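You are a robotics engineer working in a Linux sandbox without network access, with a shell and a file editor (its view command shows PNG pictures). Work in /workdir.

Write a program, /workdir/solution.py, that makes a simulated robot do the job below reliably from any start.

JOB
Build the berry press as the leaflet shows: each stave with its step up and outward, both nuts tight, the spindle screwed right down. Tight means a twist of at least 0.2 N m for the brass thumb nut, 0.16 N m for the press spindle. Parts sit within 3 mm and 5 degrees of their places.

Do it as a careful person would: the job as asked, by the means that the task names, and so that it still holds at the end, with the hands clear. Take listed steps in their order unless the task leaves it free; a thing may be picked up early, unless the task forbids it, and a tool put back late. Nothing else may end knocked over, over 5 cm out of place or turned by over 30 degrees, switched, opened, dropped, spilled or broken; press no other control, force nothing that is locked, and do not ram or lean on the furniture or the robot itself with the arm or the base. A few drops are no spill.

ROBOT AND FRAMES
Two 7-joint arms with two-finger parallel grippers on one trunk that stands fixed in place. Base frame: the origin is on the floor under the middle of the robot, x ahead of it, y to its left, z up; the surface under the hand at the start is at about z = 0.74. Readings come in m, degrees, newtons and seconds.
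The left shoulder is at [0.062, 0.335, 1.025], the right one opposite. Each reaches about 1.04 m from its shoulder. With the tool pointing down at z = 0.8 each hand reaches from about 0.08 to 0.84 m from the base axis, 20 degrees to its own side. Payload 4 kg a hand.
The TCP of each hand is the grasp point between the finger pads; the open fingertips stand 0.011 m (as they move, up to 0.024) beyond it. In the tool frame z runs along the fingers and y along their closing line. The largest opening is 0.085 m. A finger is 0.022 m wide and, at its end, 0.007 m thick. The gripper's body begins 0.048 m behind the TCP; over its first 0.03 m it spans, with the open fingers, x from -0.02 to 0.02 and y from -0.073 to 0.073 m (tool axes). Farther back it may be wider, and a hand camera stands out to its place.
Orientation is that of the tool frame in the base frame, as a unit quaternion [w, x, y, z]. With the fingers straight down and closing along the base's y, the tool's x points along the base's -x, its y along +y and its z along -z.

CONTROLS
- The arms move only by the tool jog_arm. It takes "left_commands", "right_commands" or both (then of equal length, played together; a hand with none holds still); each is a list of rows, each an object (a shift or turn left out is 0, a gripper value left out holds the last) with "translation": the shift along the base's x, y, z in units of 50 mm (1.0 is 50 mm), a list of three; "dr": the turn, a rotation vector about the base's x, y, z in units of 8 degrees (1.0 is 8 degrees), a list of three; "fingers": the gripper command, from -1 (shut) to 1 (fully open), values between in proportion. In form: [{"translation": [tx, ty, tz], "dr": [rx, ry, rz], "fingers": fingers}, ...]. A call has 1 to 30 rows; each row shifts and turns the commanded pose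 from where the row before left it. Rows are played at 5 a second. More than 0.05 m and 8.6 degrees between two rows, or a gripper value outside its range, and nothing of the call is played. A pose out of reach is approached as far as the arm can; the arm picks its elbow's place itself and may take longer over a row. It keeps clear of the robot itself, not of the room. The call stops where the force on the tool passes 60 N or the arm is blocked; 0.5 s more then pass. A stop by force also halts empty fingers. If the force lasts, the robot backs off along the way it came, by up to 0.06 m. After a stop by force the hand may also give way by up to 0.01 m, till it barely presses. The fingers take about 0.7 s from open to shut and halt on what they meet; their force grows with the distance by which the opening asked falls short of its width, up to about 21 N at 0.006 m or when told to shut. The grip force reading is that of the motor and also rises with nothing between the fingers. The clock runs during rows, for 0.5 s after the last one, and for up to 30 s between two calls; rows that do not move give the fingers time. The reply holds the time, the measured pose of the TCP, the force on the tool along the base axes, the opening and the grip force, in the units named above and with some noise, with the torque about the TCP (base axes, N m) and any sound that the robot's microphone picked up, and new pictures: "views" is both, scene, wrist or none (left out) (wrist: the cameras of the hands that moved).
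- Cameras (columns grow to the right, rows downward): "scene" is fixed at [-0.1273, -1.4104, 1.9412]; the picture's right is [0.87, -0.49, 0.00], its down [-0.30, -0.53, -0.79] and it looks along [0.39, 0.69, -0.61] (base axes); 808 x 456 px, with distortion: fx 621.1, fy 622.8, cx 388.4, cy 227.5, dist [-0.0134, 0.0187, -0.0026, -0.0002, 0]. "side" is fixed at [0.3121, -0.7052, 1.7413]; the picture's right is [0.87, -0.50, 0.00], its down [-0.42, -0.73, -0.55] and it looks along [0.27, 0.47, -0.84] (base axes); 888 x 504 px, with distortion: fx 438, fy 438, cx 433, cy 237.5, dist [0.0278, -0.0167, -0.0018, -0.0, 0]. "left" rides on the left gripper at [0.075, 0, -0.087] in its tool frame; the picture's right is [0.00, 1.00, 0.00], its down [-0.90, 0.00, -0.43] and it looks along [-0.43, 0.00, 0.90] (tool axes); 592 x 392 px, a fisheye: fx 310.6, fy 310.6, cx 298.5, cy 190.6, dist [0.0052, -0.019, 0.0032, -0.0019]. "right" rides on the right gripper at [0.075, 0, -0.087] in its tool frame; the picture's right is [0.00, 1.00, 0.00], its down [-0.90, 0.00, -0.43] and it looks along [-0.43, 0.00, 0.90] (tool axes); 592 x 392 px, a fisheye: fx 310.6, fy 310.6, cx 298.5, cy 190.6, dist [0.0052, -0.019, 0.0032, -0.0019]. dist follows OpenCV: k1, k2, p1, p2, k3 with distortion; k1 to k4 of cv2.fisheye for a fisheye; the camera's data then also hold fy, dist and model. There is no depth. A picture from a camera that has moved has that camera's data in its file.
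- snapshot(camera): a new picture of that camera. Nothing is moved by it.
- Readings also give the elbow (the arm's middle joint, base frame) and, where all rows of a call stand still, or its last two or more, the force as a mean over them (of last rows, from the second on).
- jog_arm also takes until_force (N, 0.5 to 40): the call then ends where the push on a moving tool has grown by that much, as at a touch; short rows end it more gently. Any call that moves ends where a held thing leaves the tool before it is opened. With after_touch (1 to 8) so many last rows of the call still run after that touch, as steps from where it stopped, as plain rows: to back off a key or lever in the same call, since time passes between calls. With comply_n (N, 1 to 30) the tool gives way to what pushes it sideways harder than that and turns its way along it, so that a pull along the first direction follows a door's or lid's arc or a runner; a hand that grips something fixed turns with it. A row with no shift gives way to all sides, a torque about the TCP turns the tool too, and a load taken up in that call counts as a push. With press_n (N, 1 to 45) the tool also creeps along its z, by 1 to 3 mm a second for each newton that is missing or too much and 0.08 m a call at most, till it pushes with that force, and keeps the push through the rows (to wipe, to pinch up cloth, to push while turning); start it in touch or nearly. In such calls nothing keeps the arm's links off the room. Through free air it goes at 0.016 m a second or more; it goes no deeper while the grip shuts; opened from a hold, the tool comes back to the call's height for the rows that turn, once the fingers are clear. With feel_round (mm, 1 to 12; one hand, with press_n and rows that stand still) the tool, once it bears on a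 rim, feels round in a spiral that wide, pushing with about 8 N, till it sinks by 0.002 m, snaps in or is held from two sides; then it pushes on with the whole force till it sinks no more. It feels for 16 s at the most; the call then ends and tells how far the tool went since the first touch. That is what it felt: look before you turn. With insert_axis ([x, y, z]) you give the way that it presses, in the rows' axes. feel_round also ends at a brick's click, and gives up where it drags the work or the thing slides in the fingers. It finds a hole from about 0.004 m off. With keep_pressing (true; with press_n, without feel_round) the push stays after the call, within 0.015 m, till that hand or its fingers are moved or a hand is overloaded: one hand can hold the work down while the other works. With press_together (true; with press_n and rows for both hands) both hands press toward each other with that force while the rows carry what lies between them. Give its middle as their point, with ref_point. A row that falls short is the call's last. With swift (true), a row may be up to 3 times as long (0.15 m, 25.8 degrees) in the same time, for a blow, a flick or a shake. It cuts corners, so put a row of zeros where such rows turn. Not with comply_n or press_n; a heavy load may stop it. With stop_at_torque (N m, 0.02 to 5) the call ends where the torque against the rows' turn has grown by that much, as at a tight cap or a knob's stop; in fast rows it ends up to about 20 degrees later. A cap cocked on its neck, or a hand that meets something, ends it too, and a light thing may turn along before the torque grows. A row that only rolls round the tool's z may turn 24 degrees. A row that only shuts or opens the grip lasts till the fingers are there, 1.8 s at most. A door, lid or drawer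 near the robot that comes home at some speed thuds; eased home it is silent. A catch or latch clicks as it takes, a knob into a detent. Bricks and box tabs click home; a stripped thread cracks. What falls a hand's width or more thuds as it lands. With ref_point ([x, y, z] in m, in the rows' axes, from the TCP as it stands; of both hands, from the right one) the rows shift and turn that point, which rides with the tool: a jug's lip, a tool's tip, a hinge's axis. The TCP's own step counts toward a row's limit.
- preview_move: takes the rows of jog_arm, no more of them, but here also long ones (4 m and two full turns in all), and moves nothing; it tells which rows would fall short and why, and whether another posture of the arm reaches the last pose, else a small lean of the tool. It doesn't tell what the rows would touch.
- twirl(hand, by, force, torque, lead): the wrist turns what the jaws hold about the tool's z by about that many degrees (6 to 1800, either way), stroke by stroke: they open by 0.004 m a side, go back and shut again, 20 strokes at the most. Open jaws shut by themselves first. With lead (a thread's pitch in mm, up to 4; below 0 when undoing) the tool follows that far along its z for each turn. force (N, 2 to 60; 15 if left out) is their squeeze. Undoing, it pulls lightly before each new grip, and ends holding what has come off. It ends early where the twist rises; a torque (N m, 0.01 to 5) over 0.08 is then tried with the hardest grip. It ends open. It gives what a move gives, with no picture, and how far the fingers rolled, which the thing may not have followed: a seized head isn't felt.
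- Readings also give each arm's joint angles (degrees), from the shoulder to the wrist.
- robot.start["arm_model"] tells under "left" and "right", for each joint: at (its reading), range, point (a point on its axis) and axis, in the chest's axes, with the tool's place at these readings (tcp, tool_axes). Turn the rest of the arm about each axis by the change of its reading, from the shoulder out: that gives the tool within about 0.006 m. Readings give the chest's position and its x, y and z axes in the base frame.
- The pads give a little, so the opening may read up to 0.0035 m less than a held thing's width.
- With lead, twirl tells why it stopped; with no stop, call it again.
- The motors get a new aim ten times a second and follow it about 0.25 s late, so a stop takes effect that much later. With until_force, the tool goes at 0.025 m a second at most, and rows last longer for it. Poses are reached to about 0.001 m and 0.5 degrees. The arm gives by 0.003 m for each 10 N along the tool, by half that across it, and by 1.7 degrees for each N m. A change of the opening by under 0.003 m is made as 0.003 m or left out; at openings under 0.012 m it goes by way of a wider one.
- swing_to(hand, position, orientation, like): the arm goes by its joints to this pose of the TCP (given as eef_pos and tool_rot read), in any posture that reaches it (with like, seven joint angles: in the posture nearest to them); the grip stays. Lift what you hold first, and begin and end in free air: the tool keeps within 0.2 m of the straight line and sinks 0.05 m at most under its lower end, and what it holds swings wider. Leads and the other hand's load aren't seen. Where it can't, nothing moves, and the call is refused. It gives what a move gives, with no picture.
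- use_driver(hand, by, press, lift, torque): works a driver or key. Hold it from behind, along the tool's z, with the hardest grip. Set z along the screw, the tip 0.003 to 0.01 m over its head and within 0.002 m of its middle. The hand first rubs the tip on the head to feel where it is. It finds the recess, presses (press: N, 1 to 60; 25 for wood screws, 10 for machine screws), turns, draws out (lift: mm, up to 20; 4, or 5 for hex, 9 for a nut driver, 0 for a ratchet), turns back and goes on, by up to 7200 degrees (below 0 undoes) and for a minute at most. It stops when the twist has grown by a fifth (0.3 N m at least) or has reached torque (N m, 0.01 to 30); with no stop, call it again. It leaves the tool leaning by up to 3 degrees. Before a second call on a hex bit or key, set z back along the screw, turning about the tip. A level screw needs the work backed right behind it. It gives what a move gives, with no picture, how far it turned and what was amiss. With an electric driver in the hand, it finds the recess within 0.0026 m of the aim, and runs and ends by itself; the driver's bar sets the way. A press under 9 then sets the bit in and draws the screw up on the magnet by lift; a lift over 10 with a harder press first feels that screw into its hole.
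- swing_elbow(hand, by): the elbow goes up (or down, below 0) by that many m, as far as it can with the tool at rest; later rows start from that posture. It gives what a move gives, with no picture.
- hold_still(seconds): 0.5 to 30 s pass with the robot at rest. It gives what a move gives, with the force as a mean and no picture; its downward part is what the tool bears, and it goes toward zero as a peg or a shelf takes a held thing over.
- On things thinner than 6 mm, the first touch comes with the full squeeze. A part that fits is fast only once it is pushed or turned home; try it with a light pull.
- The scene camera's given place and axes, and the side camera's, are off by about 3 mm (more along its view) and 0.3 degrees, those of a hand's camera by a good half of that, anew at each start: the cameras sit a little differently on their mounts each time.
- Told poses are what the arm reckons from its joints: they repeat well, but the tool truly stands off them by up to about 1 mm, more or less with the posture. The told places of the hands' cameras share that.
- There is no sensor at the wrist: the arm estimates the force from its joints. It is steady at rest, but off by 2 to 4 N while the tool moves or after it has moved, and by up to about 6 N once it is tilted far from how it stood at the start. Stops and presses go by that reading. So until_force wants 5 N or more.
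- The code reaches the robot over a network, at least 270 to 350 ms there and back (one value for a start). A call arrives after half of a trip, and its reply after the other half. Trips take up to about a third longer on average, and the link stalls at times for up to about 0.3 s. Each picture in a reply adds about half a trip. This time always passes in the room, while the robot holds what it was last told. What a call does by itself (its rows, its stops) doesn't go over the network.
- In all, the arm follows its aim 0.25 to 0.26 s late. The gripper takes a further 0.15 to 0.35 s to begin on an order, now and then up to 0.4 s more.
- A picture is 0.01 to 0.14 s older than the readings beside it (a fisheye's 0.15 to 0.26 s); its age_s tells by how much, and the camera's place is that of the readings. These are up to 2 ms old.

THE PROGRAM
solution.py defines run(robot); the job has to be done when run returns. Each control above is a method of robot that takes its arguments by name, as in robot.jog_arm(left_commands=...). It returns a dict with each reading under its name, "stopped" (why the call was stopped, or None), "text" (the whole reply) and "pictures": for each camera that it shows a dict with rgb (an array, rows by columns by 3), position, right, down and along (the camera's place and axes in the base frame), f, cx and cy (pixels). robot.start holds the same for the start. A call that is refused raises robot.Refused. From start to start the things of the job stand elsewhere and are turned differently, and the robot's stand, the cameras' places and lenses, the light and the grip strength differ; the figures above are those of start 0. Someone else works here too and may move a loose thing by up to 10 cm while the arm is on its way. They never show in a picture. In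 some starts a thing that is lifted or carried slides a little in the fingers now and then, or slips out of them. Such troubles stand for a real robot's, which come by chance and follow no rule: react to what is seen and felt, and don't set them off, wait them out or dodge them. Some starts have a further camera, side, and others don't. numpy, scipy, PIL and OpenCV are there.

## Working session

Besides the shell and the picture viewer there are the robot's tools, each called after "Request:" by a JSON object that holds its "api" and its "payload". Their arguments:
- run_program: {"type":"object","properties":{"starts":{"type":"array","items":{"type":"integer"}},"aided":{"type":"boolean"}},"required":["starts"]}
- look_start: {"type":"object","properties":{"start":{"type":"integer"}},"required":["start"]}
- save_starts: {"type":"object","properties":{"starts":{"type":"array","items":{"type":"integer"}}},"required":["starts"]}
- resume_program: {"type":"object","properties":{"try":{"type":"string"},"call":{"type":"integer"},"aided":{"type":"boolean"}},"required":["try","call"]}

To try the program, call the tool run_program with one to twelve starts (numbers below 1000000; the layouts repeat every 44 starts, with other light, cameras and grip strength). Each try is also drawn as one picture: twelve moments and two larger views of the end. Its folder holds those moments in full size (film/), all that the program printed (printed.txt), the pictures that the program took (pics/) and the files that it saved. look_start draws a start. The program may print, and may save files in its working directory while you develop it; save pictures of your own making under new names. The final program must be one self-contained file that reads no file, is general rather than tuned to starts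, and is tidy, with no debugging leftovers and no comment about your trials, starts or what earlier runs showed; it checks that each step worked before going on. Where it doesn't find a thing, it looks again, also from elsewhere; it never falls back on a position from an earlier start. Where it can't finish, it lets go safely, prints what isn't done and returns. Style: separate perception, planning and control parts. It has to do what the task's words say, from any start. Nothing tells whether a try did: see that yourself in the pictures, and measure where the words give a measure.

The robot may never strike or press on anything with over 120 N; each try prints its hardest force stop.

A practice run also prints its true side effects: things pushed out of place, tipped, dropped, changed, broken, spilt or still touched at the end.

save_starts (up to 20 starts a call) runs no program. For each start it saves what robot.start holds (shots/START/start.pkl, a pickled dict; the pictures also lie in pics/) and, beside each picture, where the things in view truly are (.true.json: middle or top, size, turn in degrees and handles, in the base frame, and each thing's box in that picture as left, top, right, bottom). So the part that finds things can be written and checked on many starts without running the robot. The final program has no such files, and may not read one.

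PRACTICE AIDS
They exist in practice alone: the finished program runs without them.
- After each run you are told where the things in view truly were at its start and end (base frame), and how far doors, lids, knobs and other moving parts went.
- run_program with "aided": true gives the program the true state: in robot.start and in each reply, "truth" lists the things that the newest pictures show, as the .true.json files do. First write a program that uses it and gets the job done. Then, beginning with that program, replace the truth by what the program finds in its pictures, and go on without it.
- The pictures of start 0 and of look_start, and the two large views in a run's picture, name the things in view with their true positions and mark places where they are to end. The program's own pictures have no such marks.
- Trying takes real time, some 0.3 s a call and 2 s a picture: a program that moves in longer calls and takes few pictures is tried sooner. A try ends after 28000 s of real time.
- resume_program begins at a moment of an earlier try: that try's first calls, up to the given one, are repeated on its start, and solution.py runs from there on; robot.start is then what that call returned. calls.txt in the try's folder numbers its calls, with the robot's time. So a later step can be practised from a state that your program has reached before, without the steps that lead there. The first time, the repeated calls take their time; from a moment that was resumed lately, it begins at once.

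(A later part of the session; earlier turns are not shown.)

```bash
cd /workdir && cat src/g_skills.py src/h_job.py dev/dbg.py dev/h/common.py dev/vu.py dev/off.py build.py
```

```text
PARK = {"left": tool_pose((0.24, 0.5, 1.08), 45), "right": tool_pose((0.24, -0.5, 1.08), -45)}
HOVER = 0.05
ON_TABLE = (0.004, 0.004, 0, 0, 0, 4)
IN_HAND = (0.0015, 0.0008, 0.001, 1.0, 2.0, 0.5)
CONTRAST = {"base": WARM, "stave": WARM, "stamp": WARM, "post": WARM, "nut": WARM, "rack": WARM, "block": WARM,
            "hoop": GREEN, "beam": GREEN}
SEARCH = np.vstack([[(0, 0, 0)] * 2, ring(1, 0, 4), ring(1.5, 0, 4, 45), ring(2.2, 0, 8)])


class Worker:
    """The two hands' skills: travelling, looking closely, taking, seating and letting go."""

    def __init__(self, robot):
        self.link = Link(robot)
        self.hands = {side: Hand(self.link, side) for side in SHOULDER}
        self.scene = Scene()

    def partner(self, hand):
        return self.hands["left" if hand.side == "right" else "right"]

    def travel(self, hand, target):
        other = self.partner(hand)
        points = np.vstack([self.scene.obstacles(), other.body.at(other.pose).surface(0.012)])
        hand.move(*route(hand.side, hand.aim, target, hand.body, points))

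    def park(self, hand):
        if gap(hand.aim, PARK[hand.side]) > 0.02:
            self.travel(hand, PARK[hand.side])

    def use(self, side):
        """This hand, with the other one out of its way."""
        hand = self.hands[side]
        self.park(self.partner(hand))
        return hand

    def measure(self, name, views, freedom=ON_TABLE, hidden_by=()):
        """Fits a thing that stands or lies on something level; the scene takes the result if it is good."""
        thing, others = self.scene[name], self.scene.others(name) + list(hidden_by)
        pivot = frame(place_of(thing.pose))
        if thing.kind == "pan":
            fit = fit_holes(thing, views, freedom, others, (4, 3, 2), pivot)
        else:
            fit = fit_outline(thing, views, freedom, others, CONTRAST.get(thing.kind), (8, 4, 3, 2), pivot)
        if fit.good():
            thing.pose = fit.pose
        return fit

    def measure_load(self, hand, view):
        """Finds how the load sits in the fingers. False if the picture does not show that well."""
        thing = hand.load.at(view.tool @ hand.load.pose)
        pivot = view.tool @ frame((0, 0, fingertip(hand.opening) - 0.008))
        if thing.kind == "pan":
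            fit = fit_holes(thing, [view], (0.003, 0.003, 0.003, 4, 4, 3), (), (6, 4, 3, 2), pivot)
        else:
            fit = fit_outline(thing, [view], IN_HAND, self.scene.others(), CONTRAST.get(thing.kind), (6, 4, 3, 2), pivot)
        if fit.good():
            hand.load.pose = inverse(view.tool) @ fit.pose
        return fit.good()

    def take(self, hand, name, grip, draw=0.03):
        """Grips a thing after a close look at it and lifts it by `draw`."""
        thing = self.scene[name]
        hand.set_opening(grip.opening)
        self.travel(hand, within_reach(hand.side, backed(thing.pose @ grip.pose, HOVER)))
        if not self.measure(name, [hand.look()]).good():
            raise Trouble(f"the {name} is not where it was")
        pose = thing.pose @ grip.pose
        near = backed(pose, 0.022)
        hand.move(near)
        hand.settle(near)
        if hand.touch(0.022 * pose[:3, 2], 10, SLOW):
            hand.move(backed(hand.aim, HOVER))
            raise Trouble(f"the fingers met something on the way to the {name}")
        self.close_on(hand, name, grip)
        hand.move(raised(hand.aim, draw), pace=0.01)

    def close_on(self, hand, name, grip):
        hand.set_opening(0)
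        if not hand.holds(grip.width):
            hand.set_opening(grip.opening)
            hand.move(backed(hand.aim, HOVER), pace=STEADY)
            raise Trouble(f"the fingers did not get hold of the {name}")
        thing = self.scene.things.pop(name)
        miss = inverse(hand.pose) @ thing.pose @ grip.pose
        held = frame((miss[0, 3], 0, miss[2, 3])) @ inverse(grip.pose)
        hand.load, hand.load_name, hand.grip = thing.at(held), name, grip

    def let_go(self, hand, pose=None, draw=0.035):
        """Opens and draws back. The scene gets the load at `pose`, else where the hand had it."""
        self.scene.things[hand.load_name] = hand.carried if pose is None else hand.load.at(pose)
        hand.load = None
        hand.set_opening(hand.grip.width + 0.009)
        hand.move(backed(hand.aim, draw), pace=0.01)

    def seat(self, hand, locate, entry, enough, step=0.001, force=6):
        """Lowers the load into a close fit, trying round about where it catches.

        `locate()` looks and gives the load's goal. It can first catch at the height `entry`
        over that goal, and is taken to be in once it is less than `enough` over it.
        """
        for attempt, offset in enumerate(SEARCH):
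            if attempt in (0, 1, 6, 10):
                goal = locate()
            hover = raised(hand.pose_for(shifted(goal, offset * step)), entry + 0.003)
            hand.move(raised(hover, 0.003), hover, pace=0.01)
            hand.settle(hover, place_of(hand.load.pose))
            hand.touch(-(entry + 0.003 - enough + 0.004) * UP, force)
            if hand.carried.pose[2, 3] - goal[2, 3] < enough:
                return goal
            hand.move(raised(hand.aim, hover[2, 3] + 0.003 - hand.aim[2, 3]), pace=SLOW)
        raise Trouble(f"the {hand.load_name} does not go into its place")


# =====================================================================================
# The job
# =====================================================================================

class Job(Worker):
    """The leaflet's steps."""

    def obtain(self, name, goals, rise):
        """Gets a part into a hand with a grip that suits one of its goals. Gives the hand and that goal."""
        thing, points = self.scene[name], self.scene.obstacles(name)

        def placing(side, grip):
            return choose_goal(side, inverse(grip.pose), grip.width + 0.009, goals, rise, points)

        side, grip = choose_grip(thing, fitting_grips(thing.kind), points, lambda s, g: placing(s, g)[1])
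        if side is None:
            raise Trouble(f"no hand can bring the {name} to its place")
        hand = self.use(side)
        self.take(hand, name, grip)
        return hand, placing(side, grip)[0]

    def fit_stave(self, name, slot):
        pan = self.scene["pan"]
        hand, goal = self.obtain(name, [pan.pose @ PAN_SLOTS[slot]], 0.1)
        lookout = raised(hand.pose_for(goal), STAVE_LENGTH + 0.012)
        lookout = shifted(lookout, (place_of(pan.pose) - place_of(goal) + 0.02 * lookout[:3, 0]) * (1, 1, 0))

        def locate():
            self.travel(hand, lookout)
            view = hand.look()
            if not (self.measure_load(hand, view) and self.measure("pan", [view], hidden_by=[hand.carried]).good()):
                raise Trouble("the stave or the pan is not seen well")
            place = pan.pose @ PAN_SLOTS[slot]
            hand.move(raised(hand.pose_for(place), STAVE_LENGTH + 0.008), raised(hand.pose_for(place), 0.03), pace=STEADY)
            return place

        goal = self.seat(hand, locate, PAN_PLATE - SLOT_FLOOR, 0.012)
        hand.touch(-0.012 * UP)
        self.let_go(hand, goal)
import pickle
np.set_printoptions(suppress=True,linewidth=200)
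def ps(T): return '[%.4f %.4f %.4f y%.1f t%.1f]'%(*T[:3,3],yaw_of(T),tilt_of(T))
def dps(A,B):
    D=inverse(A)@B; return str(np.round(D[:3,3]*1000,1))+str(np.round(rotation_between(np.eye(4),D),1))
def st(h,tag=''):
    print(tag,h.side[0],np.round(place_of(h.pose),4),'e',np.round((h.pose-h.aim)[:3,3]*1000,1),'F',h.force,'T',h.reading('ft_torque'),'w',h.opening,h.reading('gripper_force'),'t',h.link.readings['clock'])
_n=[0]
def keep(v,tag,things=()):
    _n[0]+=1
    pickle.dump({'rgb':v.rgb.astype(np.uint8),'focal':v.focal,'centre':v.centre,'dist':v.dist,'tool':v.tool,'opening':v.opening,'mount':v.mount,'things':[(t.kind,t.pose) for t in things]},open('v%03d_%s.pkl'%(_n[0],tag),'wb'))
    return v
def truth(link,name):
    return [t for t in link.readings.get('truth',[]) if name in t['name']]
import time,os
def tb(link,*names):
    r=link.call('snapshot',camera='scene')
    print([(t['centre'],t['yaw'],t['tilt']) for t in r.get('truth',[]) if any(n in t['name'] for n in names)])
def view_pose(point,yaw,h,back=0.03):
    return tool_pose(np.array([point[0],point[1],h])-back*heading(yaw),yaw)
CALLS=[0]; JOB=[None]; LOG=open('log.txt','w'); T0=time.time()
def log(*a): print('[%d]'%CALLS[0],*a,file=LOG,flush=True)
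def say(*a): print('[%d]'%CALLS[0],*a); log(*a)
_call=Link.call
def call(self,control,**k):
    CALLS[0]+=1
    r=_call(self,control,**k)
    if r.get('stopped') and 'as much as was asked' not in r['stopped']: log('STOP',control,r['stopped'])
    if r.get('sound') or 'sound' in r['text'] or 'heard' in r['text']: log('SOUND',[l for l in r['text'].split('\n') if 'sound' in l or 'heard' in l])
    return r
Link.call=call
_look=Hand.look
def look(self):
    v=_look(self); j=JOB[0]; _n[0]=CALLS[0]-1
    keep(v,self.side[0],(j.scene.others()+[h.carried if h is not self else h.load.at(v.tool@h.load.pose) for h in j.hands.values() if h.load]) if j else [])
    return v
Hand.look=look
_fit=fit_pose
def fit_pose(thing,views,*a,**k):
    f=_fit(thing,views,*a,**k); log('fit',thing.kind,dps(thing.pose,f.pose),'%.2f'%f.support,f.count); return f
_touch=Hand.touch
def touch(self,way,*a,**k):
    z=self.pose[2,3]; r=_touch(self,way,*a,**k); log('touch',np.round(np.array(way)*1000,1),r,'went %.1f'%(1000*(self.pose[2,3]-z)),ps(self.carried.pose) if self.load else ps(self.pose),self.force); return r
Hand.touch=touch
def save(job,tag):
    d=dict(calls=CALLS[0],things={n:(t.kind,t.pose) for n,t in job.scene.things.items()},
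           hands={s:dict(aim=h.aim,mount=h.mount,load=h.load and (h.load.kind,h.load.pose),name=h.load_name,grip=h.grip and h.grip.__dict__) for s,h in job.hands.items()},
           scene={k:v for k,v in job.scene.__dict__.items() if k!='things'},
           job={k:v for k,v in job.__dict__.items() if k not in('link','hands','scene')})
    pickle.dump(d,open('s_%s.pkl'%tag,'wb')); log('saved',tag,'clock',job.link.readings['clock'],'real %.0f'%(time.time()-T0))
def restore(job,run,tag):
    import glob
    d=pickle.load(open(glob.glob('/workdir/runs/%03d_*/s_%s.pkl'%(run,tag))[0],'rb')); CALLS[0]=d['calls']; JOB[0]=job
    job.scene.things={n:Thing(k,p) for n,(k,p) in d['things'].items()}; job.scene.__dict__.update(d['scene']); job.__dict__.update(d['job'])
    for s,e in d['hands'].items():
        h=job.hands[s]; h.aim,h.mount,h.load_name=e['aim'],e['mount'],e['name']; h.load=e['load'] and Thing(*e['load'])
        if e['grip']: h.grip=Grip.__new__(Grip); h.grip.__dict__.update(e['grip'])
def held_fit(job,hand,free=(0.002,0.002,0.002,3,3,3),z=0.012):
    v=hand.look()
    t=hand.load.at(v.tool@hand.load.pose)
    f=fit_outline(t,[v],free,job.scene.others(),CONTRAST.get(t.kind),(8,4,3,2),v.tool@frame((0,0,z)))
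    return v,f
def txt(r): say(r['text'][:r['text'].find('clock')] if 'clock' in r['text'] else r['text'], r.get('stopped'))
def brief(r): return {k:v for k,v in r.items() if k not in('text','pictures','truth') and not k.startswith(('left','right','chest'))}
def nutz(hand,base,y,guess):
    v=hand.look()
    n=Thing('nut',base.pose@frame((0,y,ROD_TOP+guess)),[Tube(0.0128,(0.001,0.0135),'brass')])
    f=fit_outline(n,[v],(0.0003,0.0003,0.006,0,0,0),(),None,(8,5,3,2)); z=f.pose[2,3]-TABLE_Z-ROD_TOP; say('nut z %.1f %.2f'%(z*1000,f.support)); return z
def spfit(job,hands,guess,free=(0.001,0.001,0.005,2,2,8)):
    vs=[h.look() for h in hands]
    f=fit_outline(Thing('spindle',guess),vs,free,job.scene.others('spindle'),None,(10,6,4,3,2)); say('spindle',ps(f.pose),'%.2f'%f.support); return f.pose
import sys; sys.path.insert(0,'/workdir/dev'); sys.path.insert(0,'/workdir')
from core import *
import core, glob, pickle, json, os
from mont import mont
exec(open('/workdir/dev/dbg.py').read())
def lv(f):
    d=pickle.load(open(f,'rb'))
    if 'reading' in d:
        r=d['reading']; side=min(('left','right'),key=lambda s:np.linalg.norm(np.array(r[s+'_eef_pos'])-d['position']))
        w,x,y,z=r[side+'_tool_rot']; T=frame(r[side+'_eef_pos']); T[:3,:3]=Rotation.from_quat([x,y,z,w]).as_matrix()
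        return View(d,T[:3,3],r[side+'_grip_width'])
    v=View.__new__(View); v.__dict__.update(d); v.rgb=v.rgb.astype(np.float32); v._free=None
    if 'told' in d: v.tool[:3,:3]=d['told'][:3,:3]@CAMERA[:3,:3].T
    v.things=[Thing(k,p) for k,p in d['things'] if k in SHAPES]; v.name=f
    for k,val in getattr(View,'DEFAULTS',{}).items(): v.__dict__.setdefault(k,val)
    return v
def sv(s,side):
    r=pickle.load(open(f'/workdir/shots/{s}/start.pkl','rb'))
    w,x,y,z=r[side+'_tool_rot']; T=frame(r[side+'_eef_pos']); T[:3,:3]=Rotation.from_quat([x,y,z,w]).as_matrix()
    return View(r['pictures'][side],T[:3,3],r[side+'_grip_width'])
def draw(v,things=None,s=2,box=None,mask=False,others=(),g=1.0):
    things=getattr(v,'things',[]) if things is None else things
    im=(255*(v.rgb[:,:,::-1]/255)**g).astype(np.uint8)
    im=cv2.resize(im,None,fx=s,fy=s,interpolation=cv2.INTER_CUBIC)
    if mask:
        m=cv2.resize(v.free,None,fx=s,fy=s)>0.5; e=m^cv2.erode(m.astype(np.uint8),np.ones((3,3))).astype(bool); im[e]=(255,255,0)
    for t in things:
        P,_=visible_outline(t,v,others)
        if t.kind=='pan': P=np.vstack([P,apply(t.pose,PAN_HOLES)])
        for u in (v.project(P)+0.5)*s-0.5: cv2.circle(im,(int(round(u[0]*8)),int(round(u[1]*8))),5,(255,0,255),-1,cv2.LINE_AA,3)
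    if box is not None:
        if np.ndim(box[0])==1:
            c=v.project(np.array(box[0])); w=box[1]; h=box[2] if len(box)>2 else w; box=(c[0]-w,c[1]-h,c[0]+w,c[1]+h)
        x0,y0=int(box[0]*s),int(box[1]*s); W,H=int((box[2]-box[0])*s),int((box[3]-box[1])*s); B=1500
        im=cv2.copyMakeBorder(im,B,B,B,B,0)[y0+B:y0+B+H,x0+B:x0+B+W]
    return im
def show(ims,cols=3,out='v/a.png',labels=None): mont(ims,out,cols,1.0,labels)
def ortho(v,pose,half,res,z=0.0,hy=None):
    hy=half if hy is None else hy
    xs=np.arange(-half,half,res)+res/2; ys=np.arange(-hy,hy,res)+res/2
    X,Y=np.meshgrid(xs,-ys); P=apply(pose,np.stack([X,Y,np.full_like(X,z)],-1))
    u=v.project(P).astype(np.float32)
    return cv2.remap(v.rgb[:,:,::-1].astype(np.uint8),u,None,cv2.INTER_CUBIC)
def grid(im,half,res,step=0.01,hy=None):
    im=im.copy(); hy=half if hy is None else hy
    for x in np.arange(-int(half/step),int(half/step)+1)*step:
        for y in np.arange(-int(hy/step),int(hy/step)+1)*step:
            cv2.circle(im,(int(round(((x+half)/res-0.5)*8)),int(round(((hy-y)/res-0.5)*8))),8,(255,0,255) if (x or y) else (0,0,255),-1,cv2.LINE_AA,3)
    return im
def fl(run,pat): return sorted(glob.glob(f'/workdir/runs/{run:03d}_*/v*{pat}*.pkl'))
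os.chdir('/workdir')
"""run a harness offline against a dummy robot that just follows the aims"""
import sys,os; sys.path.insert(0,'/workdir'); os.makedirs('/tmp/off',exist_ok=True); os.chdir('/tmp/off')
import runpy,numpy as np
G=runpy.run_path('/workdir/solution.py'); G=G['run'].__globals__
class Dummy:
    start={s+'_'+k:v for s in('left','right') for k,v in dict(eef_pos=[0.5,0,1.],tool_rot=[0,1,0,0],grip_width=0.04).items()}
G['Hand'].move=lambda *a,**k:None
G['run'](Dummy())
import sys, glob
parts=sorted(glob.glob('/workdir/src/[a-z]_*.py'))
text=''.join(open(p).read() for p in parts)
open('/workdir/dev/core.py','w').write(text)
for extra in sys.argv[1:]: text+='\n\n'+open(extra).read()
open('/workdir/solution.py','w').write(text)
```

```bash
cd /workdir/dev/h && for f in p1 p2 p3 p4 p8 p9 p10 p11 p12 p13 p14; do echo "#### $f"; cat $f.py; done
```

```text
#### p1
def tb(link):
    r=link.call('snapshot',camera='scene')
    print([(t['centre'],t['yaw'],t['tilt']) for t in r.get('truth',[]) if 'base' in t['name']])
def run(robot):
    link=Link(robot); L,R=Hand(link,'left'),Hand(link,'right')
    L.swing(tool_pose((0.45,0.35,1.05),0)); R.swing(tool_pose((0.45,-0.35,1.05),0))
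    st(L);st(R)
    rod=np.array([0.5777,0.1323,0.89])
    L.set_opening(0.04)
    # closing along x (yaw -90 puts the camera to -y)
    g=tool_pose(rod,-90)
    print(L.go(raised(g,0.1),g)); st(L,'at')
    L.set_opening(0); L.rest(3); st(L,'grip')
    for k in range(4):
        print(L.go(shifted(L.aim,(-0.01,0,0)),pace=SLOW)); st(L,'drag')
    tb(link)
    L.set_opening(0.04); L.go(raised(L.aim,0.1)); st(L)
    tb(link)
    rod=np.array([0.5721,-0.0677,0.89])
    v=keep(L.look(),'base')
    base=Thing('base',frame((0.555,0.0323,0.74),186))
    L.go(tool_pose((0.5,0.1,1.05),0)); v2=keep(L.look(),'base')
    f=fit_outline(base,[v,v2],(0.02,0.02,0,0,0,8),radii=(25,12,6,3,2),contrast=WARM); print(ps(f.pose),f.support)
    base.pose=f.pose
    rods=[apply(base.pose,(0,y,0.15)) for y in (-0.1,0.1)]
    print(rods)
    yaw=yaw_of(base.pose)-180
    gl,gr=tool_pose(rods[0],yaw),tool_pose(rods[1],yaw)
    L.go(raised(gl,0.1),gl); L.set_opening(0); L.rest(3); st(L,'grip')
    for k in range(4):
        print(L.go(raised(L.aim,0.005),pace=SLOW)); L.rest(3); st(L,'lift')
    tb(link)
    L.go(gl,pace=SLOW)
    R.set_opening(0.04)
    print(R.go(raised(gr,0.1),gr)); R.set_opening(0); R.rest(3); st(R,'grip'); st(L)
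    def both(d,n):
        rows=[{'translation':list(np.array(d)/n/0.05)}]*n+[{}]*3
        r=link.call('jog_arm',left_commands=rows,right_commands=rows); L.aim=shifted(L.aim,d); R.aim=shifted(R.aim,d); print(r['stopped']); st(L); st(R)
    both((0,0,0.02),4); tb(link)
    both((-0.045,0,0),8); both((0,0,-0.02),5)
    L.set_opening(0.04); R.set_opening(0.04); both((0,0,0.12),4); tb(link)
#### p2
def tb(link,*names):
    r=link.call('snapshot',camera='scene')
    print([(t['centre'],t['yaw'],t['tilt']) for t in r.get('truth',[]) if any(n in t['name'] for n in names)])
def view_pose(point,yaw,h,back=0.03):
    return tool_pose(np.array([point[0],point[1],h])-back*heading(yaw),yaw)
def run(robot):
    link=Link(robot); L,R=Hand(link,'left'),Hand(link,'right')
    R.go(tool_pose((0.3,-0.45,1.05),-30))
    pan=Thing('pan',frame((0.5584,0.2962,0.74),175.5))
    vs=[]
    for yaw in (-100,-10,80):
        L.go(view_pose(place_of(pan.pose),yaw,0.93)); vs.append(keep(L.look(),'cal',[pan]))
    L.mount,pan.pose=calibrate_mount(vs,pan); print(dps(np.eye(4),L.mount),ps(pan.pose))
    base=Thing('base',frame((0.51,0.037,0.74),189))
    vs=[]
    for yaw in (-100,-10):
        L.go(raised(L.aim,1.0-L.aim[2,3]),view_pose(place_of(base.pose),yaw,1.0)); vs.append(keep(L.look(),'base',[base]))
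    f=fit_outline(base,vs,(0.005,0.005,0,0,0,3),radii=(6,3,2),contrast=WARM); print(ps(f.pose),f.support); base.pose=f.pose
    # grip the rim at the back of the pan (far from the spout)
    g=pan.pose@tool_pose((-0.064,0,0.0235+0.024),90)
    L.set_opening(0.014)
    L.go(raised(g,0.15),raised(g,0.03)); keep(L.look(),'pre',[pan])
    print(L.go(g,pace=SLOW)); st(L,'at'); L.set_opening(0); L.rest(3); st(L,'grip')
    held=inverse(L.pose)@pan.pose
    print(L.go(raised(g,0.05),pace=SLOW)); L.rest(3); st(L,'up')
    v=keep(L.look(),'held',[pan.at(L.pose@held)])
    f=fit_holes(pan.at(L.pose@held),[v],(0.003,0.003,0.003,4,4,3),radii=(5,3,2),pivot=L.pose); print(ps(f.pose),f.support,f.count,dps(L.pose@held,f.pose))
    tb(link,'pan','base')
    pickle.dump(dict(mount=L.mount,base=base.pose,held=inverse(L.pose)@f.pose),open('state.pkl','wb'))
#### p3
def run(robot):
    link=Link(robot); L,R=Hand(link,'left'),Hand(link,'right')
    S=pickle.load(open('/workdir/runs/010_start5/state.pkl','rb')); L.mount=S['mount']; base=Thing('base',S['base'])
    pan=Thing('pan',frame((0.5583,0.2960,0.74),175.5))
    g=pan.pose@tool_pose((-0.064,0,0.025+0.024),90)
    print(L.go(g,pace=SLOW)); st(L,'at')
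    g=pan.pose@tool_pose((-0.0695,0,0.025+0.024),90)
    print(L.go(g,pace=CREEP)); st(L,'out')
    g=pan.pose@tool_pose((-0.0695,0,0.008+0.024),90)
    print(L.go(g,pace=CREEP,until_force=6)); st(L,'down')
    keep(L.look(),'in',[pan])
    L.set_opening(0); L.rest(3); st(L,'grip')
    v=keep(L.look(),'grip',[pan])
    f=fit_holes(pan.at(pan.pose@frame((-0.005,0,0))),[v],(0.003,0.003,0,0,0,3),radii=(5,3,2)); print(ps(f.pose),f.support,f.count)
    held=inverse(L.pose)@f.pose
    print(L.go(raised(g,0.05),pace=SLOW)); L.rest(3); st(L,'up')
    v=keep(L.look(),'held',[pan.at(L.pose@held)])
    f=fit_holes(pan.at(L.pose@held),[v],(0.003,0.003,0.003,4,4,3),radii=(7,5,3,2),pivot=L.pose); print(ps(f.pose),f.support,f.count,dps(L.pose@held,f.pose))
    tb(link,'pan','base')
    pickle.dump(dict(mount=L.mount,base=base.pose,held=inverse(L.pose)@f.pose),open('state.pkl','wb'))
#### p4
def run(robot):
    link=Link(robot); L,R=Hand(link,'left'),Hand(link,'right')
    S=pickle.load(open('/workdir/runs/011_start5/state.pkl','rb')); L.mount=S['mount']; base=Thing('base',frame((0.5098,0.0368,0.74),188.6)); held=S['held']
    goal=base.pose@frame((-0.0015,0,BASE_TOP)); pan=Thing('pan',goal)
    g=goal@inverse(held)
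    print(L.go(raised(L.aim,0.2),raised(g,0.19),raised(g,0.025))); st(L,'over')
    v=keep(L.look(),'held',[pan.at(L.pose@held),base])
    f=fit_holes(pan.at(L.pose@held),[v],(0.003,0.003,0.003,4,4,3),radii=(5,3,2),pivot=L.pose); print(ps(f.pose),f.support,f.count,dps(L.pose@held,f.pose))
    held=inverse(L.pose)@f.pose; g=goal@inverse(held)
    print(L.go(raised(g,0.014),pace=SLOW));print(L.go(raised(g,-0.004),pace=CREEP,until_force=7)); st(L,'down'); print(ps(L.pose@held))
    L.set_opening(0.012); L.rest(3); st(L,'open')
    v=keep(L.look(),'open',[pan,base]); f=fit_holes(pan,[v],(0.004,0.004,0.003,0,0,3),radii=(6,3,2)); print(dps(base.pose,f.pose),f.support,f.count)
    print(L.go(shifted(L.aim,-0.002*heading(188.6)),pace=CREEP)); st(L,'back')
    print(L.go(raised(L.aim,0.03),pace=SLOW)); st(L,'up')
    v=keep(L.look(),'open',[pan,base]); f=fit_holes(pan,[v],(0.004,0.004,0.003,0,0,3),radii=(6,3,2)); print(dps(base.pose,f.pose),f.support,f.count)
    pan.pose=f.pose
    L.go(raised(L.aim,0.18),tool_pose((0.3,0.45,1.05),30)); L.set_opening(0.085)
    tb(link,'pan','base')
    vs=[]
    for yaw in (-80,10,100):
        R.go(view_pose(place_of(pan.pose),yaw,0.97)); vs.append(keep(R.look(),'cal',[pan,base]))
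    R.mount,pan.pose=calibrate_mount(vs,pan); print(dps(np.eye(4),R.mount),ps(pan.pose))
    rack=Thing('rack',frame((0.580,-0.230,0.74),174))
    staves=[Thing('stave',rack.pose@s) for s in RACK_SLOTS]
    R.set_opening(0.022)
    vs=[]
    for yaw,p in ((-96,(0.58,-0.17)),(-6,(0.55,-0.23)),(84,(0.58,-0.29))):
        R.go(tool_pose((*p,0.96),yaw)); vs.append(keep(R.look(),'rack',[rack]+staves))
    for s in staves:
        f=fit_outline(s,vs,(0.002,0.002,0.001,1,1,2),others=[rack]+[o for o in staves if o is not s]); print(dps(s.pose,f.pose),round(f.support,2),f.count); s.pose=f.pose
    pickle.dump(dict(mountL=L.mount,mountR=R.mount,base=base.pose,pan=pan.pose,staves=[s.pose for s in staves],rack=rack.pose),open('state.pkl','wb'))
#### p8
def run(robot):
    job=Job(robot); JOB[0]=job; CALLS[0]=92
    L,R=job.hands['left'],job.hands['right']
    L.mount=nudge(np.array([-0.0006,0.0002,-0.0026,0,0,0])); R.mount=nudge(np.array([-0.0006,0.0004,-0.0021,0,0,0]))
    T=job.scene.things; f=lambda x,y,yaw=0,z=0.74:frame((x+0.001,y,z),yaw)
    T['base']=Thing('base',f(0.5086,0.0368,188.7)); T['pan']=Thing('pan',f(0.5086,0.0384,-170.5,0.768)); T['rack']=Thing('rack',f(0.5805,-0.2305,174))
    for i,s in enumerate(RACK_SLOTS): T['stave%d'%i]=Thing('stave',T['rack'].pose@s)
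    T['hoop']=Thing('hoop',f(0.5967,0.4733)); T['stamp']=Thing('stamp',f(0.3772,0.3714)); T['post0']=Thing('post',f(0.4126,0.4547)); T['post1']=Thing('post',f(0.4235,0.212))
    T['beam']=Thing('beam',f(0.349,0.056,73)); T['nut0']=Thing('nut',f(0.438,-0.1406)); T['nut1']=Thing('nut',f(0.475,-0.187)); T['block']=Thing('block',f(0.4229,-0.324))
    d=np.array([0.341-0.334,-0.293+0.224,0]); T['spindle']=Thing('spindle',f(0.334,-0.224,bearing(d),0.746)@turned((0,88,0)))
    for i,k in enumerate((3,4,5,6,7,8,9,0,1,2)):
        job.fit_stave('stave%d'%i,k); save(job,'stave%d'%i)
    job.park(R); save(job,'staves')
    tb(job.link,'pan','base','stave')
#### p9
def run(robot):
    job=Job(robot); restore(job,20,'staves')
    L,R=job.hands['left'],job.hands['right']; S=job.scene
    pan=S['pan']
    hand,goal=job.obtain('hoop',turns_of(pan.pose@frame((0,0,SLOT_FLOOR+STAVE_STEP+0.014)),'hoop'),0.05)
    say(hand.side,ps(goal),ps(hand.grip.pose)); st(hand,'held')
    v=hand.look()
    t=hand.load.at(v.tool@hand.load.pose)
    f=fit_outline(t,[v],(0.002,0.002,0.002,5,5,3),S.others(),GREEN,(10,6,4,3,2),v.tool@frame((0,0,0.016)))
    hand.load.pose=inverse(v.tool)@f.pose; say(ps(f.pose))
    job.travel(hand,raised(hand.pose_for(goal),0.025))
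    v=hand.look(); st(hand,'over')
    save(job,'hoopover')
    hand.settle(hand.aim)
    hand.touch(-0.03*UP,6); st(hand,'down'); say(dps(goal,hand.carried.pose))
    hand.look()
    job.let_go(hand,raised(goal,-0.014)); hand.look()
    tb(job.link,'hoop')
    save(job,'hoop')
#### p10
def held_fit(job,hand,free=(0.002,0.002,0.002,3,3,3)):
    v=hand.look()
    t=hand.load.at(v.tool@hand.load.pose)
    f=fit_outline(t,[v],free,job.scene.others(),CONTRAST.get(t.kind),(8,4,3,2),v.tool@frame((0,0,0.012)))
    return v,f
def run(robot):
    job=Job(robot); restore(job,22,'hoop')
    L,R=job.hands['left'],job.hands['right']; S=job.scene
    pan=S['pan']; base=S['base']
    hand,goal=job.obtain('stamp',turns_of(pan.pose@frame((0,0,PAN_PLATE)),'stamp'),0.1)
    say(hand.side,ps(goal)); st(hand,'held')
    v,f=held_fit(job,hand,(0.002,0.001,0.002,1,3,0)); hand.load.pose=inverse(v.tool)@f.pose
    job.travel(hand,raised(hand.pose_for(goal),0.09))
    v,f=held_fit(job,hand,(0.002,0.001,0.002,1,3,0)); st(hand,'over')
    hand.settle(hand.aim)
    hand.touch(-0.095*UP,6,SLOW); st(hand,'down'); say(dps(goal,hand.carried.pose))
    hand.look()
    job.let_go(hand,goal); hand.look()
    tb(job.link,'stamp')
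    save(job,'stamp')
    for name,y in (('post0',ROD_Y),('post1',-ROD_Y)):
        del_pts=None
        goals=turns_of(base.pose@frame((0,y,BASE_TOP)),'post')
        hand,goal=job.obtain(name,goals,0.18)
        say(hand.side,ps(goal)); st(hand,'held')
        v,f=held_fit(job,hand,(0.002,0.001,0.002,1,3,0))
        job.travel(hand,raised(hand.pose_for(goal),0.19))
        v,f=held_fit(job,hand,(0.002,0.001,0.002,1,3,0)); st(hand,'over')
        save(job,name+'over')
        break
#### p11
def held_fit(job,hand,free=(0.002,0.002,0.002,3,3,3)):
    v=hand.look()
    t=hand.load.at(v.tool@hand.load.pose)
    f=fit_outline(t,[v],free,job.scene.others(),CONTRAST.get(t.kind),(8,4,3,2),v.tool@frame((0,0,0.012)))
    return v,f
def run(robot):
    job=Job(robot); restore(job,23,'post0over')
    L,R=job.hands['left'],job.hands['right']; S=job.scene
    pan=S['pan']; base=S['base']
    hand=L
    for name,y in (('post0',ROD_Y),('post1',-ROD_Y)):
        if name=='post0':
            goal=base.pose@frame((0,y,BASE_TOP),yaw_of(L.carried.pose)-yaw_of(base.pose))
        else:
            hand,goal=job.obtain(name,turns_of(base.pose@frame((0,y,BASE_TOP)),'post'),0.18)
            v,f=held_fit(job,hand,(0.002,0.001,0.002,1,3,0)); hand.load.pose=inverse(v.tool)@f.pose
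            job.travel(hand,raised(hand.pose_for(goal),0.18))
        job.seat(hand,lambda:goal,ROD_TOP-BASE_TOP,ROD_TOP-BASE_TOP-0.008); st(hand,'in')
        hand.touch(-0.165*UP,8,SLOW); st(hand,'down'); say(dps(goal,hand.carried.pose))
        job.let_go(hand,goal,0.08); hand.look()
        tb(job.link,'post')
    L.set_opening(0.085)
    b=S['beam']
    for p,yaw in ((0,-90),(0,0),(0.09,-17),(-0.09,-17)):
        job.travel(L,view_pose(apply(b.pose,(p,0,0)),yaw,0.93 if p==0 else 0.9,0.03)); L.look()
    job.use('right'); R.set_opening(0.085)
    for n,yaw,h in (('nut0',-60,0.86),('nut1',-60,0.86),('spindle',0,0.82),('spindle',90,0.82)):
        job.travel(R,view_pose(place_of(S[n].pose),yaw,h,0.02)); R.look()
    job.park(R)
    save(job,'posts')
#### p12
def run(robot):
    job=Job(robot); restore(job,24,'posts')
    L,R=job.hands['left'],job.hands['right']; S=job.scene
    pan=S['pan']; base=S['base']; S['beam'].pose=frame((0.3537,0.0504,0.74),73.24)
    vs=[]
    for yaw in (-40,50):
        job.travel(L,view_pose(place_of(base.pose),yaw,1.03,0.03)); vs.append(L.look())
    f=fit_outline(base,vs,(0.002,0.002,0,0,0,1),S.others('base'),None,(4,3,2)); base.pose=f.pose
    hand,goal=job.obtain('beam',turns_of(base.pose@frame((0,0,BASE_TOP+POST_HEIGHT),90),'beam'),0.06)
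    say(hand.side,ps(goal)); st(hand,'held')
    v,f=held_fit(job,hand,(0.002,0.001,0.001,1,2,1)); hand.load.pose=inverse(v.tool)@f.pose
    job.travel(hand,raised(hand.pose_for(goal),0.055))
    v,f=held_fit(job,hand,(0.002,0.001,0.001,1,2,1))
    job.seat(hand,lambda:goal,0.04,0.032); st(hand,'in')
    hand.touch(-0.035*UP,8,SLOW); st(hand,'down'); say(dps(goal,hand.carried.pose))
    job.let_go(hand,goal,0.05); hand.look()
    save(job,'beam')
    goals=turns_of(base.pose@frame((0,ROD_Y,ROD_TOP)),'nut')
    hand,goal=job.obtain('nut0',goals,0.03)
    say(hand.side,ps(goal)); st(hand,'held')
    v,f=held_fit(job,hand,(0.002,0.001,0.001,1,2,0)); hand.load.pose=inverse(v.tool)@f.pose
    hover=raised(hand.pose_for(goal),0.006)
    job.travel(hand,raised(hover,0.02)); hand.look(); hand.move(hover); hand.settle(hover); hand.look()
    hand.touch(-0.012*UP,5); st(hand,'on'); say(dps(goal,hand.carried.pose))
    save(job,'nutover')
#### p13
def run(robot):
    job=Job(robot); restore(job,25,'nutover')
    L,R=job.hands['left'],job.hands['right']; S=job.scene
    base=S['base']; hand=L
    hand.load.pose[:2,3]=(-0.0007,0)
    goal=base.pose@frame((0,ROD_Y,ROD_TOP),yaw_of(L.carried.pose)-yaw_of(base.pose))
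    hover=raised(hand.pose_for(goal),0.004)
    hand.move(raised(hand.aim,0.007),hover,pace=SLOW); hand.settle(hover)
    hand.touch(-0.012*UP,5); st(hand,'on'); say(dps(goal,hand.carried.pose))
    save(job,'nuton')
    for k in range(2):
        r=job.link.call('twirl',hand='left',by=360,lead=2.0,torque=0.3); say(r['text'] if k==0 else r['text'][:300]); st(hand); hand.aim=hand.pose
        hand.look()
    say({k:v for k,v in r.items() if k not in('text','pictures') and not k.startswith(('left','right'))})
#### p14
def run(robot):
    job=Job(robot); restore(job,26,'nuton'); CALLS[0]=461
    L,R=job.hands['left'],job.hands['right']; S=job.scene
    base=S['base']; hand=L; hand.load=None
    hand.aim=hand.pose
    hand.move(raised(hand.aim,-0.0095),pace=SLOW); z=-0.0116
    for k in range(7):
        r=job.link.call('twirl',hand='left',by=360,lead=1.25,torque=0.3); say(brief(r)); st(hand); hand.aim=hand.pose
        z=nutz(hand,base,0.1,z-0.001)
        if r['stopped']: break
    say(r['text'][-600:])
    save(job,'nut')
```

```bash
cd /workdir/dev/h && for f in p16 p17 p18 p20 p21 p22 p23; do echo "#### $f"; cat $f.py; done; cat ../e3.py; cat ../e4.py
```

```text
#### p16
def run(robot):
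    job=Job(robot); restore(job,27,'nut')
    L,R=job.hands['left'],job.hands['right']; S=job.scene
    base=S['base']; L.aim=L.pose; L.move(raised(L.aim,0.04))
    S.things['nut0']=Thing('nut',base.pose@frame((0,0.1,0.174)))
    S['spindle'].pose=frame((0.3353,-0.225,0.746),-82.6)@turned((0,86.7,0))
    g=Grip((0,0,BAR_Z),0.002,0,0,BAR_LENGTH,0.014)
    g=[g for g in [Grip((0,0,BAR_Z),0.002,yaw,lean,BAR_LENGTH,0.014) for yaw in (0,180) for lean in (-60,60)] if effort('right',S['spindle'].pose@g.pose)<0.3][0]
    sp=S['spindle']
    job.use('right'); job.take(R,'spindle',g,0.05); st(R,'held'); R.look()
    goal,c=choose_goal('right',R.load.pose,0.065,turns_of(base.pose@frame((0,0,0.174)),'spindle'),0.03,S.obstacles()); say(ps(goal),c)
    job.travel(R,raised(R.pose_for(goal),0.03)); st(R); say(R.reading('joint angles'))
    v=R.look()
    save(job,'spover')
#### p17
def run(robot):
    job=Job(robot); restore(job,29,'spover')
    L,R=job.hands['left'],job.hands['right']; S=job.scene
    base=S['base']
    goal=frame(apply(base.pose,(0,0,0.174)),yaw_of(R.carried.pose))
    # side camera
    L.set_opening(0.085)
    job.travel(L,tool_pose((0.5,0.17,0.99),60,leaning(-90,35)))
    v=L.look(); vr=R.look()
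    f=fit_outline(R.carried.at(R.carried.pose@frame(yaw=6)),[v,vr],(0.002,0.002,0.002,2,2,8),[],None,(10,6,4,3,2)); say(dps(R.carried.pose,f.pose),f.support)
    hover=raised(R.pose_for(goal),0.005); R.move(hover); R.settle(hover,place_of(R.load.pose))
    R.touch(-0.025*UP,6); st(R,'down'); say(dps(goal,R.carried.pose)); L.look(); R.look()
    save(job,'spin')
    job.let_go(R); L.look(); R.look(); st(R)
    save(job,'sploose')
#### p18
def run(robot):
    job=Job(robot); restore(job,30,'spin')
    L,R=job.hands['left'],job.hands['right']; S=job.scene
    base=S['base']
    goal=frame(apply(base.pose,(0,0,0.174)),yaw_of(R.carried.pose))
    R.move(raised(R.aim,0.008),pace=SLOW)
    v=L.look(); vr=R.look()
    f=fit_outline(R.carried.at(R.carried.pose@frame(yaw=6)),[v,vr],(0.002,0.002,0.002,2,2,8),[],None,(6,4,3,2)); say(dps(R.carried.pose,f.pose),f.support)
    R.load.pose=inverse(R.pose)@f.pose
    goal=frame(apply(base.pose,(0,0,0.174)),yaw_of(R.carried.pose))
    for off in SEARCH[1:10]:
        hover=raised(R.pose_for(shifted(goal,off*0.0008)),0.003); R.move(hover); R.settle(hover,place_of(R.load.pose),0.0003)
        R.touch(-0.02*UP,6); say(off[:2],dps(goal,R.carried.pose),R.force)
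        if R.carried.pose[2,3]<goal[2,3]-0.003: break
        R.move(raised(R.aim,0.005),pace=SLOW)
    L.look(); R.look()
    save(job,'spin')
#### p20
def run(robot):
    job=Job(robot); restore(job,30,'spin')
    L,R=job.hands['left'],job.hands['right']; S=job.scene
    C=np.array([0.5102,0.0367,0.914])
    R.move(raised(R.aim,0.008),pace=SLOW)
    def refit():
        vs=[L.look(),R.look()]
        f=fit_outline(R.carried,vs,(0.002,0.002,0.002,2,2,8),[],None,(6,4,3,2)); return f.pose
    R.load.pose=R.load.pose@frame(yaw=7)
    R.load.pose=inverse(R.pose)@refit(); yaw=46
    def pull():
        z=R.pose[2,3]; R.go(raised(R.aim,0.007),pace=CREEP); R.rest(2); dz=R.pose[2,3]-z
        if dz<0.003: R.go(raised(R.aim,-0.007),pace=SLOW)
        return dz<0.003
    def turn(a):
        M=frame(C)@frame(yaw=a/3)@frame(-C); p=[M@R.aim]; p.append(M@p[-1]); p.append(M@p[-1]); R.follow(p)
    for off in ((0,0),(1.2,0),(0,1.2),(-1.2,0),(0,-1.2),(2,0),(-2,0)):
        goal=frame(C+np.array([*off,0])*0.001,yaw)
        hover=raised(R.pose_for(goal),0.003); R.move(hover); R.settle(hover,place_of(R.load.pose),0.0003)
        R.touch(-0.012*UP,6); P=refit(); f=R.force; a=pull(); b=None
        if not a:
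            R.touch(-0.012*UP,6); turn(-15); b=pull()
        say(off,np.round((place_of(P)-C)*1000,1),'tilt %.1f yaw %.1f'%(tilt_of(P),yaw_of(P)),f,a,b)
        if a or b:
            turn(15); 
            if b: turn(15)
            if pull():
                turn(15); say('more',pull())
        R.go(raised(R.aim,0.003)); R.load.pose=inverse(R.pose)@refit()
#### p21
def run(robot):
    job=Job(robot); restore(job,30,'spin'); CALLS[0]=527
    L,R=job.hands['left'],job.hands['right']; S=job.scene
    R.aim=R.pose; C=np.array([0.5102,0.0367,0.9125])
    job.let_go(R,frame(C,44)); sp=S['spindle']
    job.park(L); R.set_opening(0.07)
    az=azimuth('right',C); say(az)
    def at(yaw,z): return backed(tool_pose((C[0],C[1],z+BAR_Z),yaw),fingertip(BAR_LENGTH)-0.009)
    z=C[2]; yaw=44
    job.travel(R,raised(at(yaw,z),0.04)); R.move(at(yaw,z),pace=SLOW); R.settle(at(yaw,z))
    def meas():
        v=R.look(); f=fit_outline(sp.at(frame((C[0],C[1],z),yaw)),[v],(0.0003,0.0003,0.003,0,0,4),[],None,(6,4,3,2)); say('z %.1f yaw %.1f s %.2f'%(1000*(f.pose[2,3]-0.914),yaw_of(f.pose),f.support)); return f.pose[2,3]
    z=meas(); lead=0.004
    for k in range(4):
        R.set_opening(0); end=az-90; n=int(np.ceil((yaw-end)/20)); a0=R.aim
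        poses=[frame(C)@frame((0,0,-lead*(yaw-end)*t/360),-(yaw-end)*t)@frame(-C)@a0 for t in np.arange(1,n+1)/n]
        s=R.follow(poses,stop_at_torque=0.15); st(R,s); z-=lead*(yaw-end)/360
        if s: break
        R.set_opening(0.07); yaw=end; z=meas(); yaw=end+180
        a0=R.aim; R.follow([frame(C)@frame(yaw=180*t)@frame(-C)@a0 for t in np.arange(1,9)/8]); R.move(at(yaw,z))
    job.z=z; job.yaw=yaw
    save(job,'screw')
#### p22
def run(robot):
    job=Job(robot); restore(job,34,'screw')
    L,R=job.hands['left'],job.hands['right']; S=job.scene
    R.aim=R.pose; C=np.array([0.5102,0.0367,0.9125]); sp=S['spindle']
    az=azimuth('right',C); yaw=yaw_of(R.pose); z=job.z+0.002
    def at(yaw,z): return backed(tool_pose((C[0],C[1],z+BAR_Z),yaw),fingertip(BAR_LENGTH)-0.009)
    def meas():
        v=R.look(); f=fit_outline(sp.at(frame((C[0],C[1],z),yaw)),[v],(0.0003,0.0003,0.003,0,0,4),[],None,(6,4,3,2)); say('z %.1f yaw %.1f s %.2f'%(1000*(f.pose[2,3]-0.914),yaw_of(f.pose),f.support)); return f.pose[2,3]
    R.set_opening(0.07); z=0.914-0.005; z=meas(); lead=0.005
    R.move(at(yaw,z)); R.settle(at(yaw,z))
    for k in range(12):
        if z-0.887<0.004: break
        R.set_opening(0); end=az-90; n=int(np.ceil((yaw-end)/20)); a0=R.aim
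        poses=[a0@frame((0,0,lead*(yaw-end)*t/360),(yaw-end)*t) for t in np.arange(1,n+1)/n]
        s=R.follow(poses,stop_at_torque=0.45); st(R,s); z-=lead*(yaw-end)/360
        if s: break
        R.set_opening(0.07); yaw=end; z=meas(); yaw=end+180
        a0=R.aim; dz=R.pose[2,3]-at(yaw,z)[2,3]; R.follow([a0@frame((0,0,dz*t),-180*t) for t in np.arange(1,9)/8]); R.settle(at(yaw,z),tolerance=0.0006)
    job.z=z; job.yaw=yaw
    save(job,'screw')
#### p23
def run(robot):
    job=Job(robot); restore(job,35,'screw')
    L,R=job.hands['left'],job.hands['right']; S=job.scene
    C=np.array([0.5102,0.0367,0.9125]); sp=S['spindle']
    az=azimuth('right',C); z=job.z; lead=0.005
    def screw(a,pace,**k):
        n=int(np.ceil(abs(a)/pace)); a0=R.aim
        return R.follow([a0@frame((0,0,lead*a*t/360),a*t) for t in np.arange(1,n+1)/n],**k)
    def tz(): r=R.rest(4); return r['right_ft_torque'][2],round(yaw_of(R.pose),1),round(R.force[2],1)
    done=False
    for k in range(3):
        R.set_opening(0); out=[tz()]
        for j in range(9):
            s=screw(20,2,stop_at_torque=0.22); out.append(tz())
            if s: done=True; break
        say(out)
        if done: break
        R.set_opening(0.07); a0=R.aim; R.follow([a0@frame((0,0,0),-180*t) for t in np.arange(1,9)/8])
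    save(job,'seated'); out=[]
    for j in range(12):
        screw(1,0.5); out.append(tz())
        if out[-1][0]>0.55: break
    say(out)
    R.set_opening(0.07); say(tz()); v=R.look()
    f=fit_outline(sp.at(frame((C[0],C[1],0.887),yaw_of(R.pose))),[v],(0.0003,0.0003,0.003,0,0,4),[],None,(6,4,3,2)); say('z %.1f yaw %.1f s %.2f'%(1000*(f.pose[2,3]-0.914),yaw_of(f.pose),f.support))
def run(robot):
    x=X(robot)
    def sw(h,p,R,like):
        r=x.call('swing_to',hand=h,position=p,orientation=quat(R),like=like); print(h,'swing',r[h+'_joint angles'],r[h+'_eef_pos'],r['clock'])
    sw('left',[0.45,0.35,1.08],down(180),[0,20,0,80,0,80,0])
    sw('right',[0.45,-0.33,1.08],down(180),[0,20,0,80,0,80,0])
    for p,yaw in [([0.5,-0.05,1.05],180),([0.5,-0.05,1.05],100),([0.6,-0.3,0.95],100),([0.6,-0.3,0.95],260),([0.5,-0.05,1.05],260),([0.35,-0.45,0.9],180),([0.45,-0.33,1.08],180)]:
        x.move('right',p,down(yaw))
    # trim behaviour
    tgt=np.array([0.423,-0.322,0.9]); x.move('right',tgt,down(180))
    for i in range(4):
        p,R=x.pose('right'); rv=Rot.from_matrix(down(180)@R.T).as_rotvec(degrees=True)
        r=x.call('jog_arm',right_commands=[{'translation':list((tgt-p)/0.05),'dr':list(rv/8)},{},{}]); p,R=x.pose('right')
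        print('trim',np.round((p-tgt)*1000,1),np.round(Rot.from_matrix(R@down(180).T).as_rotvec(degrees=True),2),r['right_wrist_force'],r['right_ft_torque'])
    x.grip('right',-1)
    # push block
    x.move('right',[0.423,-0.38,0.9]); x.move('right',[0.423,-0.38,0.775])
    r=x.move('right',[0.423,-0.345,0.775],until_force=12,step=0.005); print(r['text'][:200])
    x.move('right',[0.423,-0.38,0.775]);x.move('right',[0.423,-0.38,0.92])
    # push rack
    x.move('right',[0.568,-0.385,0.92]); x.move('right',[0.568,-0.385,0.775])
    r=x.move('right',[0.568,-0.338,0.775],until_force=12,step=0.005); print(r['text'][:200])
    x.move('right',[0.568,-0.385,0.775]); x.move('right',[0.568,-0.385,1.0])
    x.move('right',[0.45,-0.35,1.05])
    # pull base by its front pins
    x.move('left',[0.505,0.0355,1.05],down(178),fingers=0.2)
    x.move('left',[0.505,0.0355,0.79]); x.move('left',[0.505,0.0355,0.7845]); x.grip('left',-1)
    r=x.move('left',[0.44,0.0355,0.7845],step=0.005); print(r['left_ft_torque'])
    x.snap('left','base')
    x.grip('left',0.2); x.move('left',[0.44,0.0355,1.0]); x.snap('left','base')
def run(robot):
    x=X(robot); x.verbose=False
    x.sw('left',[0.45,0.35,1.08],down(180)); x.sw('right',[0.45,-0.33,1.08],down(180))
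    h='right'
    for p,yaw in [([0.5,-0.05,1.05],180),([0.5,-0.05,1.0],100),([0.5,-0.45,0.95],200)]:
        x.move(h,p,down(yaw)); x.show(h,'move'); x.still(h); x.show(h,' still'); x.call('hold_still',seconds=2); x.show(h,' hold')
    for d in ([0.3,0,0],[0.3,0,0],[-0.3,0,0],[0,0.3,0],[0,0.3,0],[0,0,-5],[0,0,-5],[0,0,-10]):
        x.call('jog_arm',right_commands=[{'translation':list(np.array(d)/50)},{},{}]); x.show(h,str(d))
    x.move(h,[0.5,-0.45,0.79],down(180))
    for f in (1,0,-1):
        x.grip(h,f); r=x.move(h,[0.5,-0.45,0.74],until_force=5,step=0.002); x.show(h,'touch'); x.still(h); x.show(h,' still'); x.move(h,[0.5,-0.45,0.79])
    print(r['stopped'])
    x.move(h,[0.5,-0.45,1.05]); h='left'; x.grip(h,-1)
    x.move(h,[0.56,0.035,1.0],down(180)); x.move(h,[0.56,0.035,0.8]); x.move(h,[0.56,0.035,0.77],until_force=5,step=0.002); x.show(h,'base');x.still(h); x.show(h,' still')
    x.move(h,[0.56,0.035,1.0])
```

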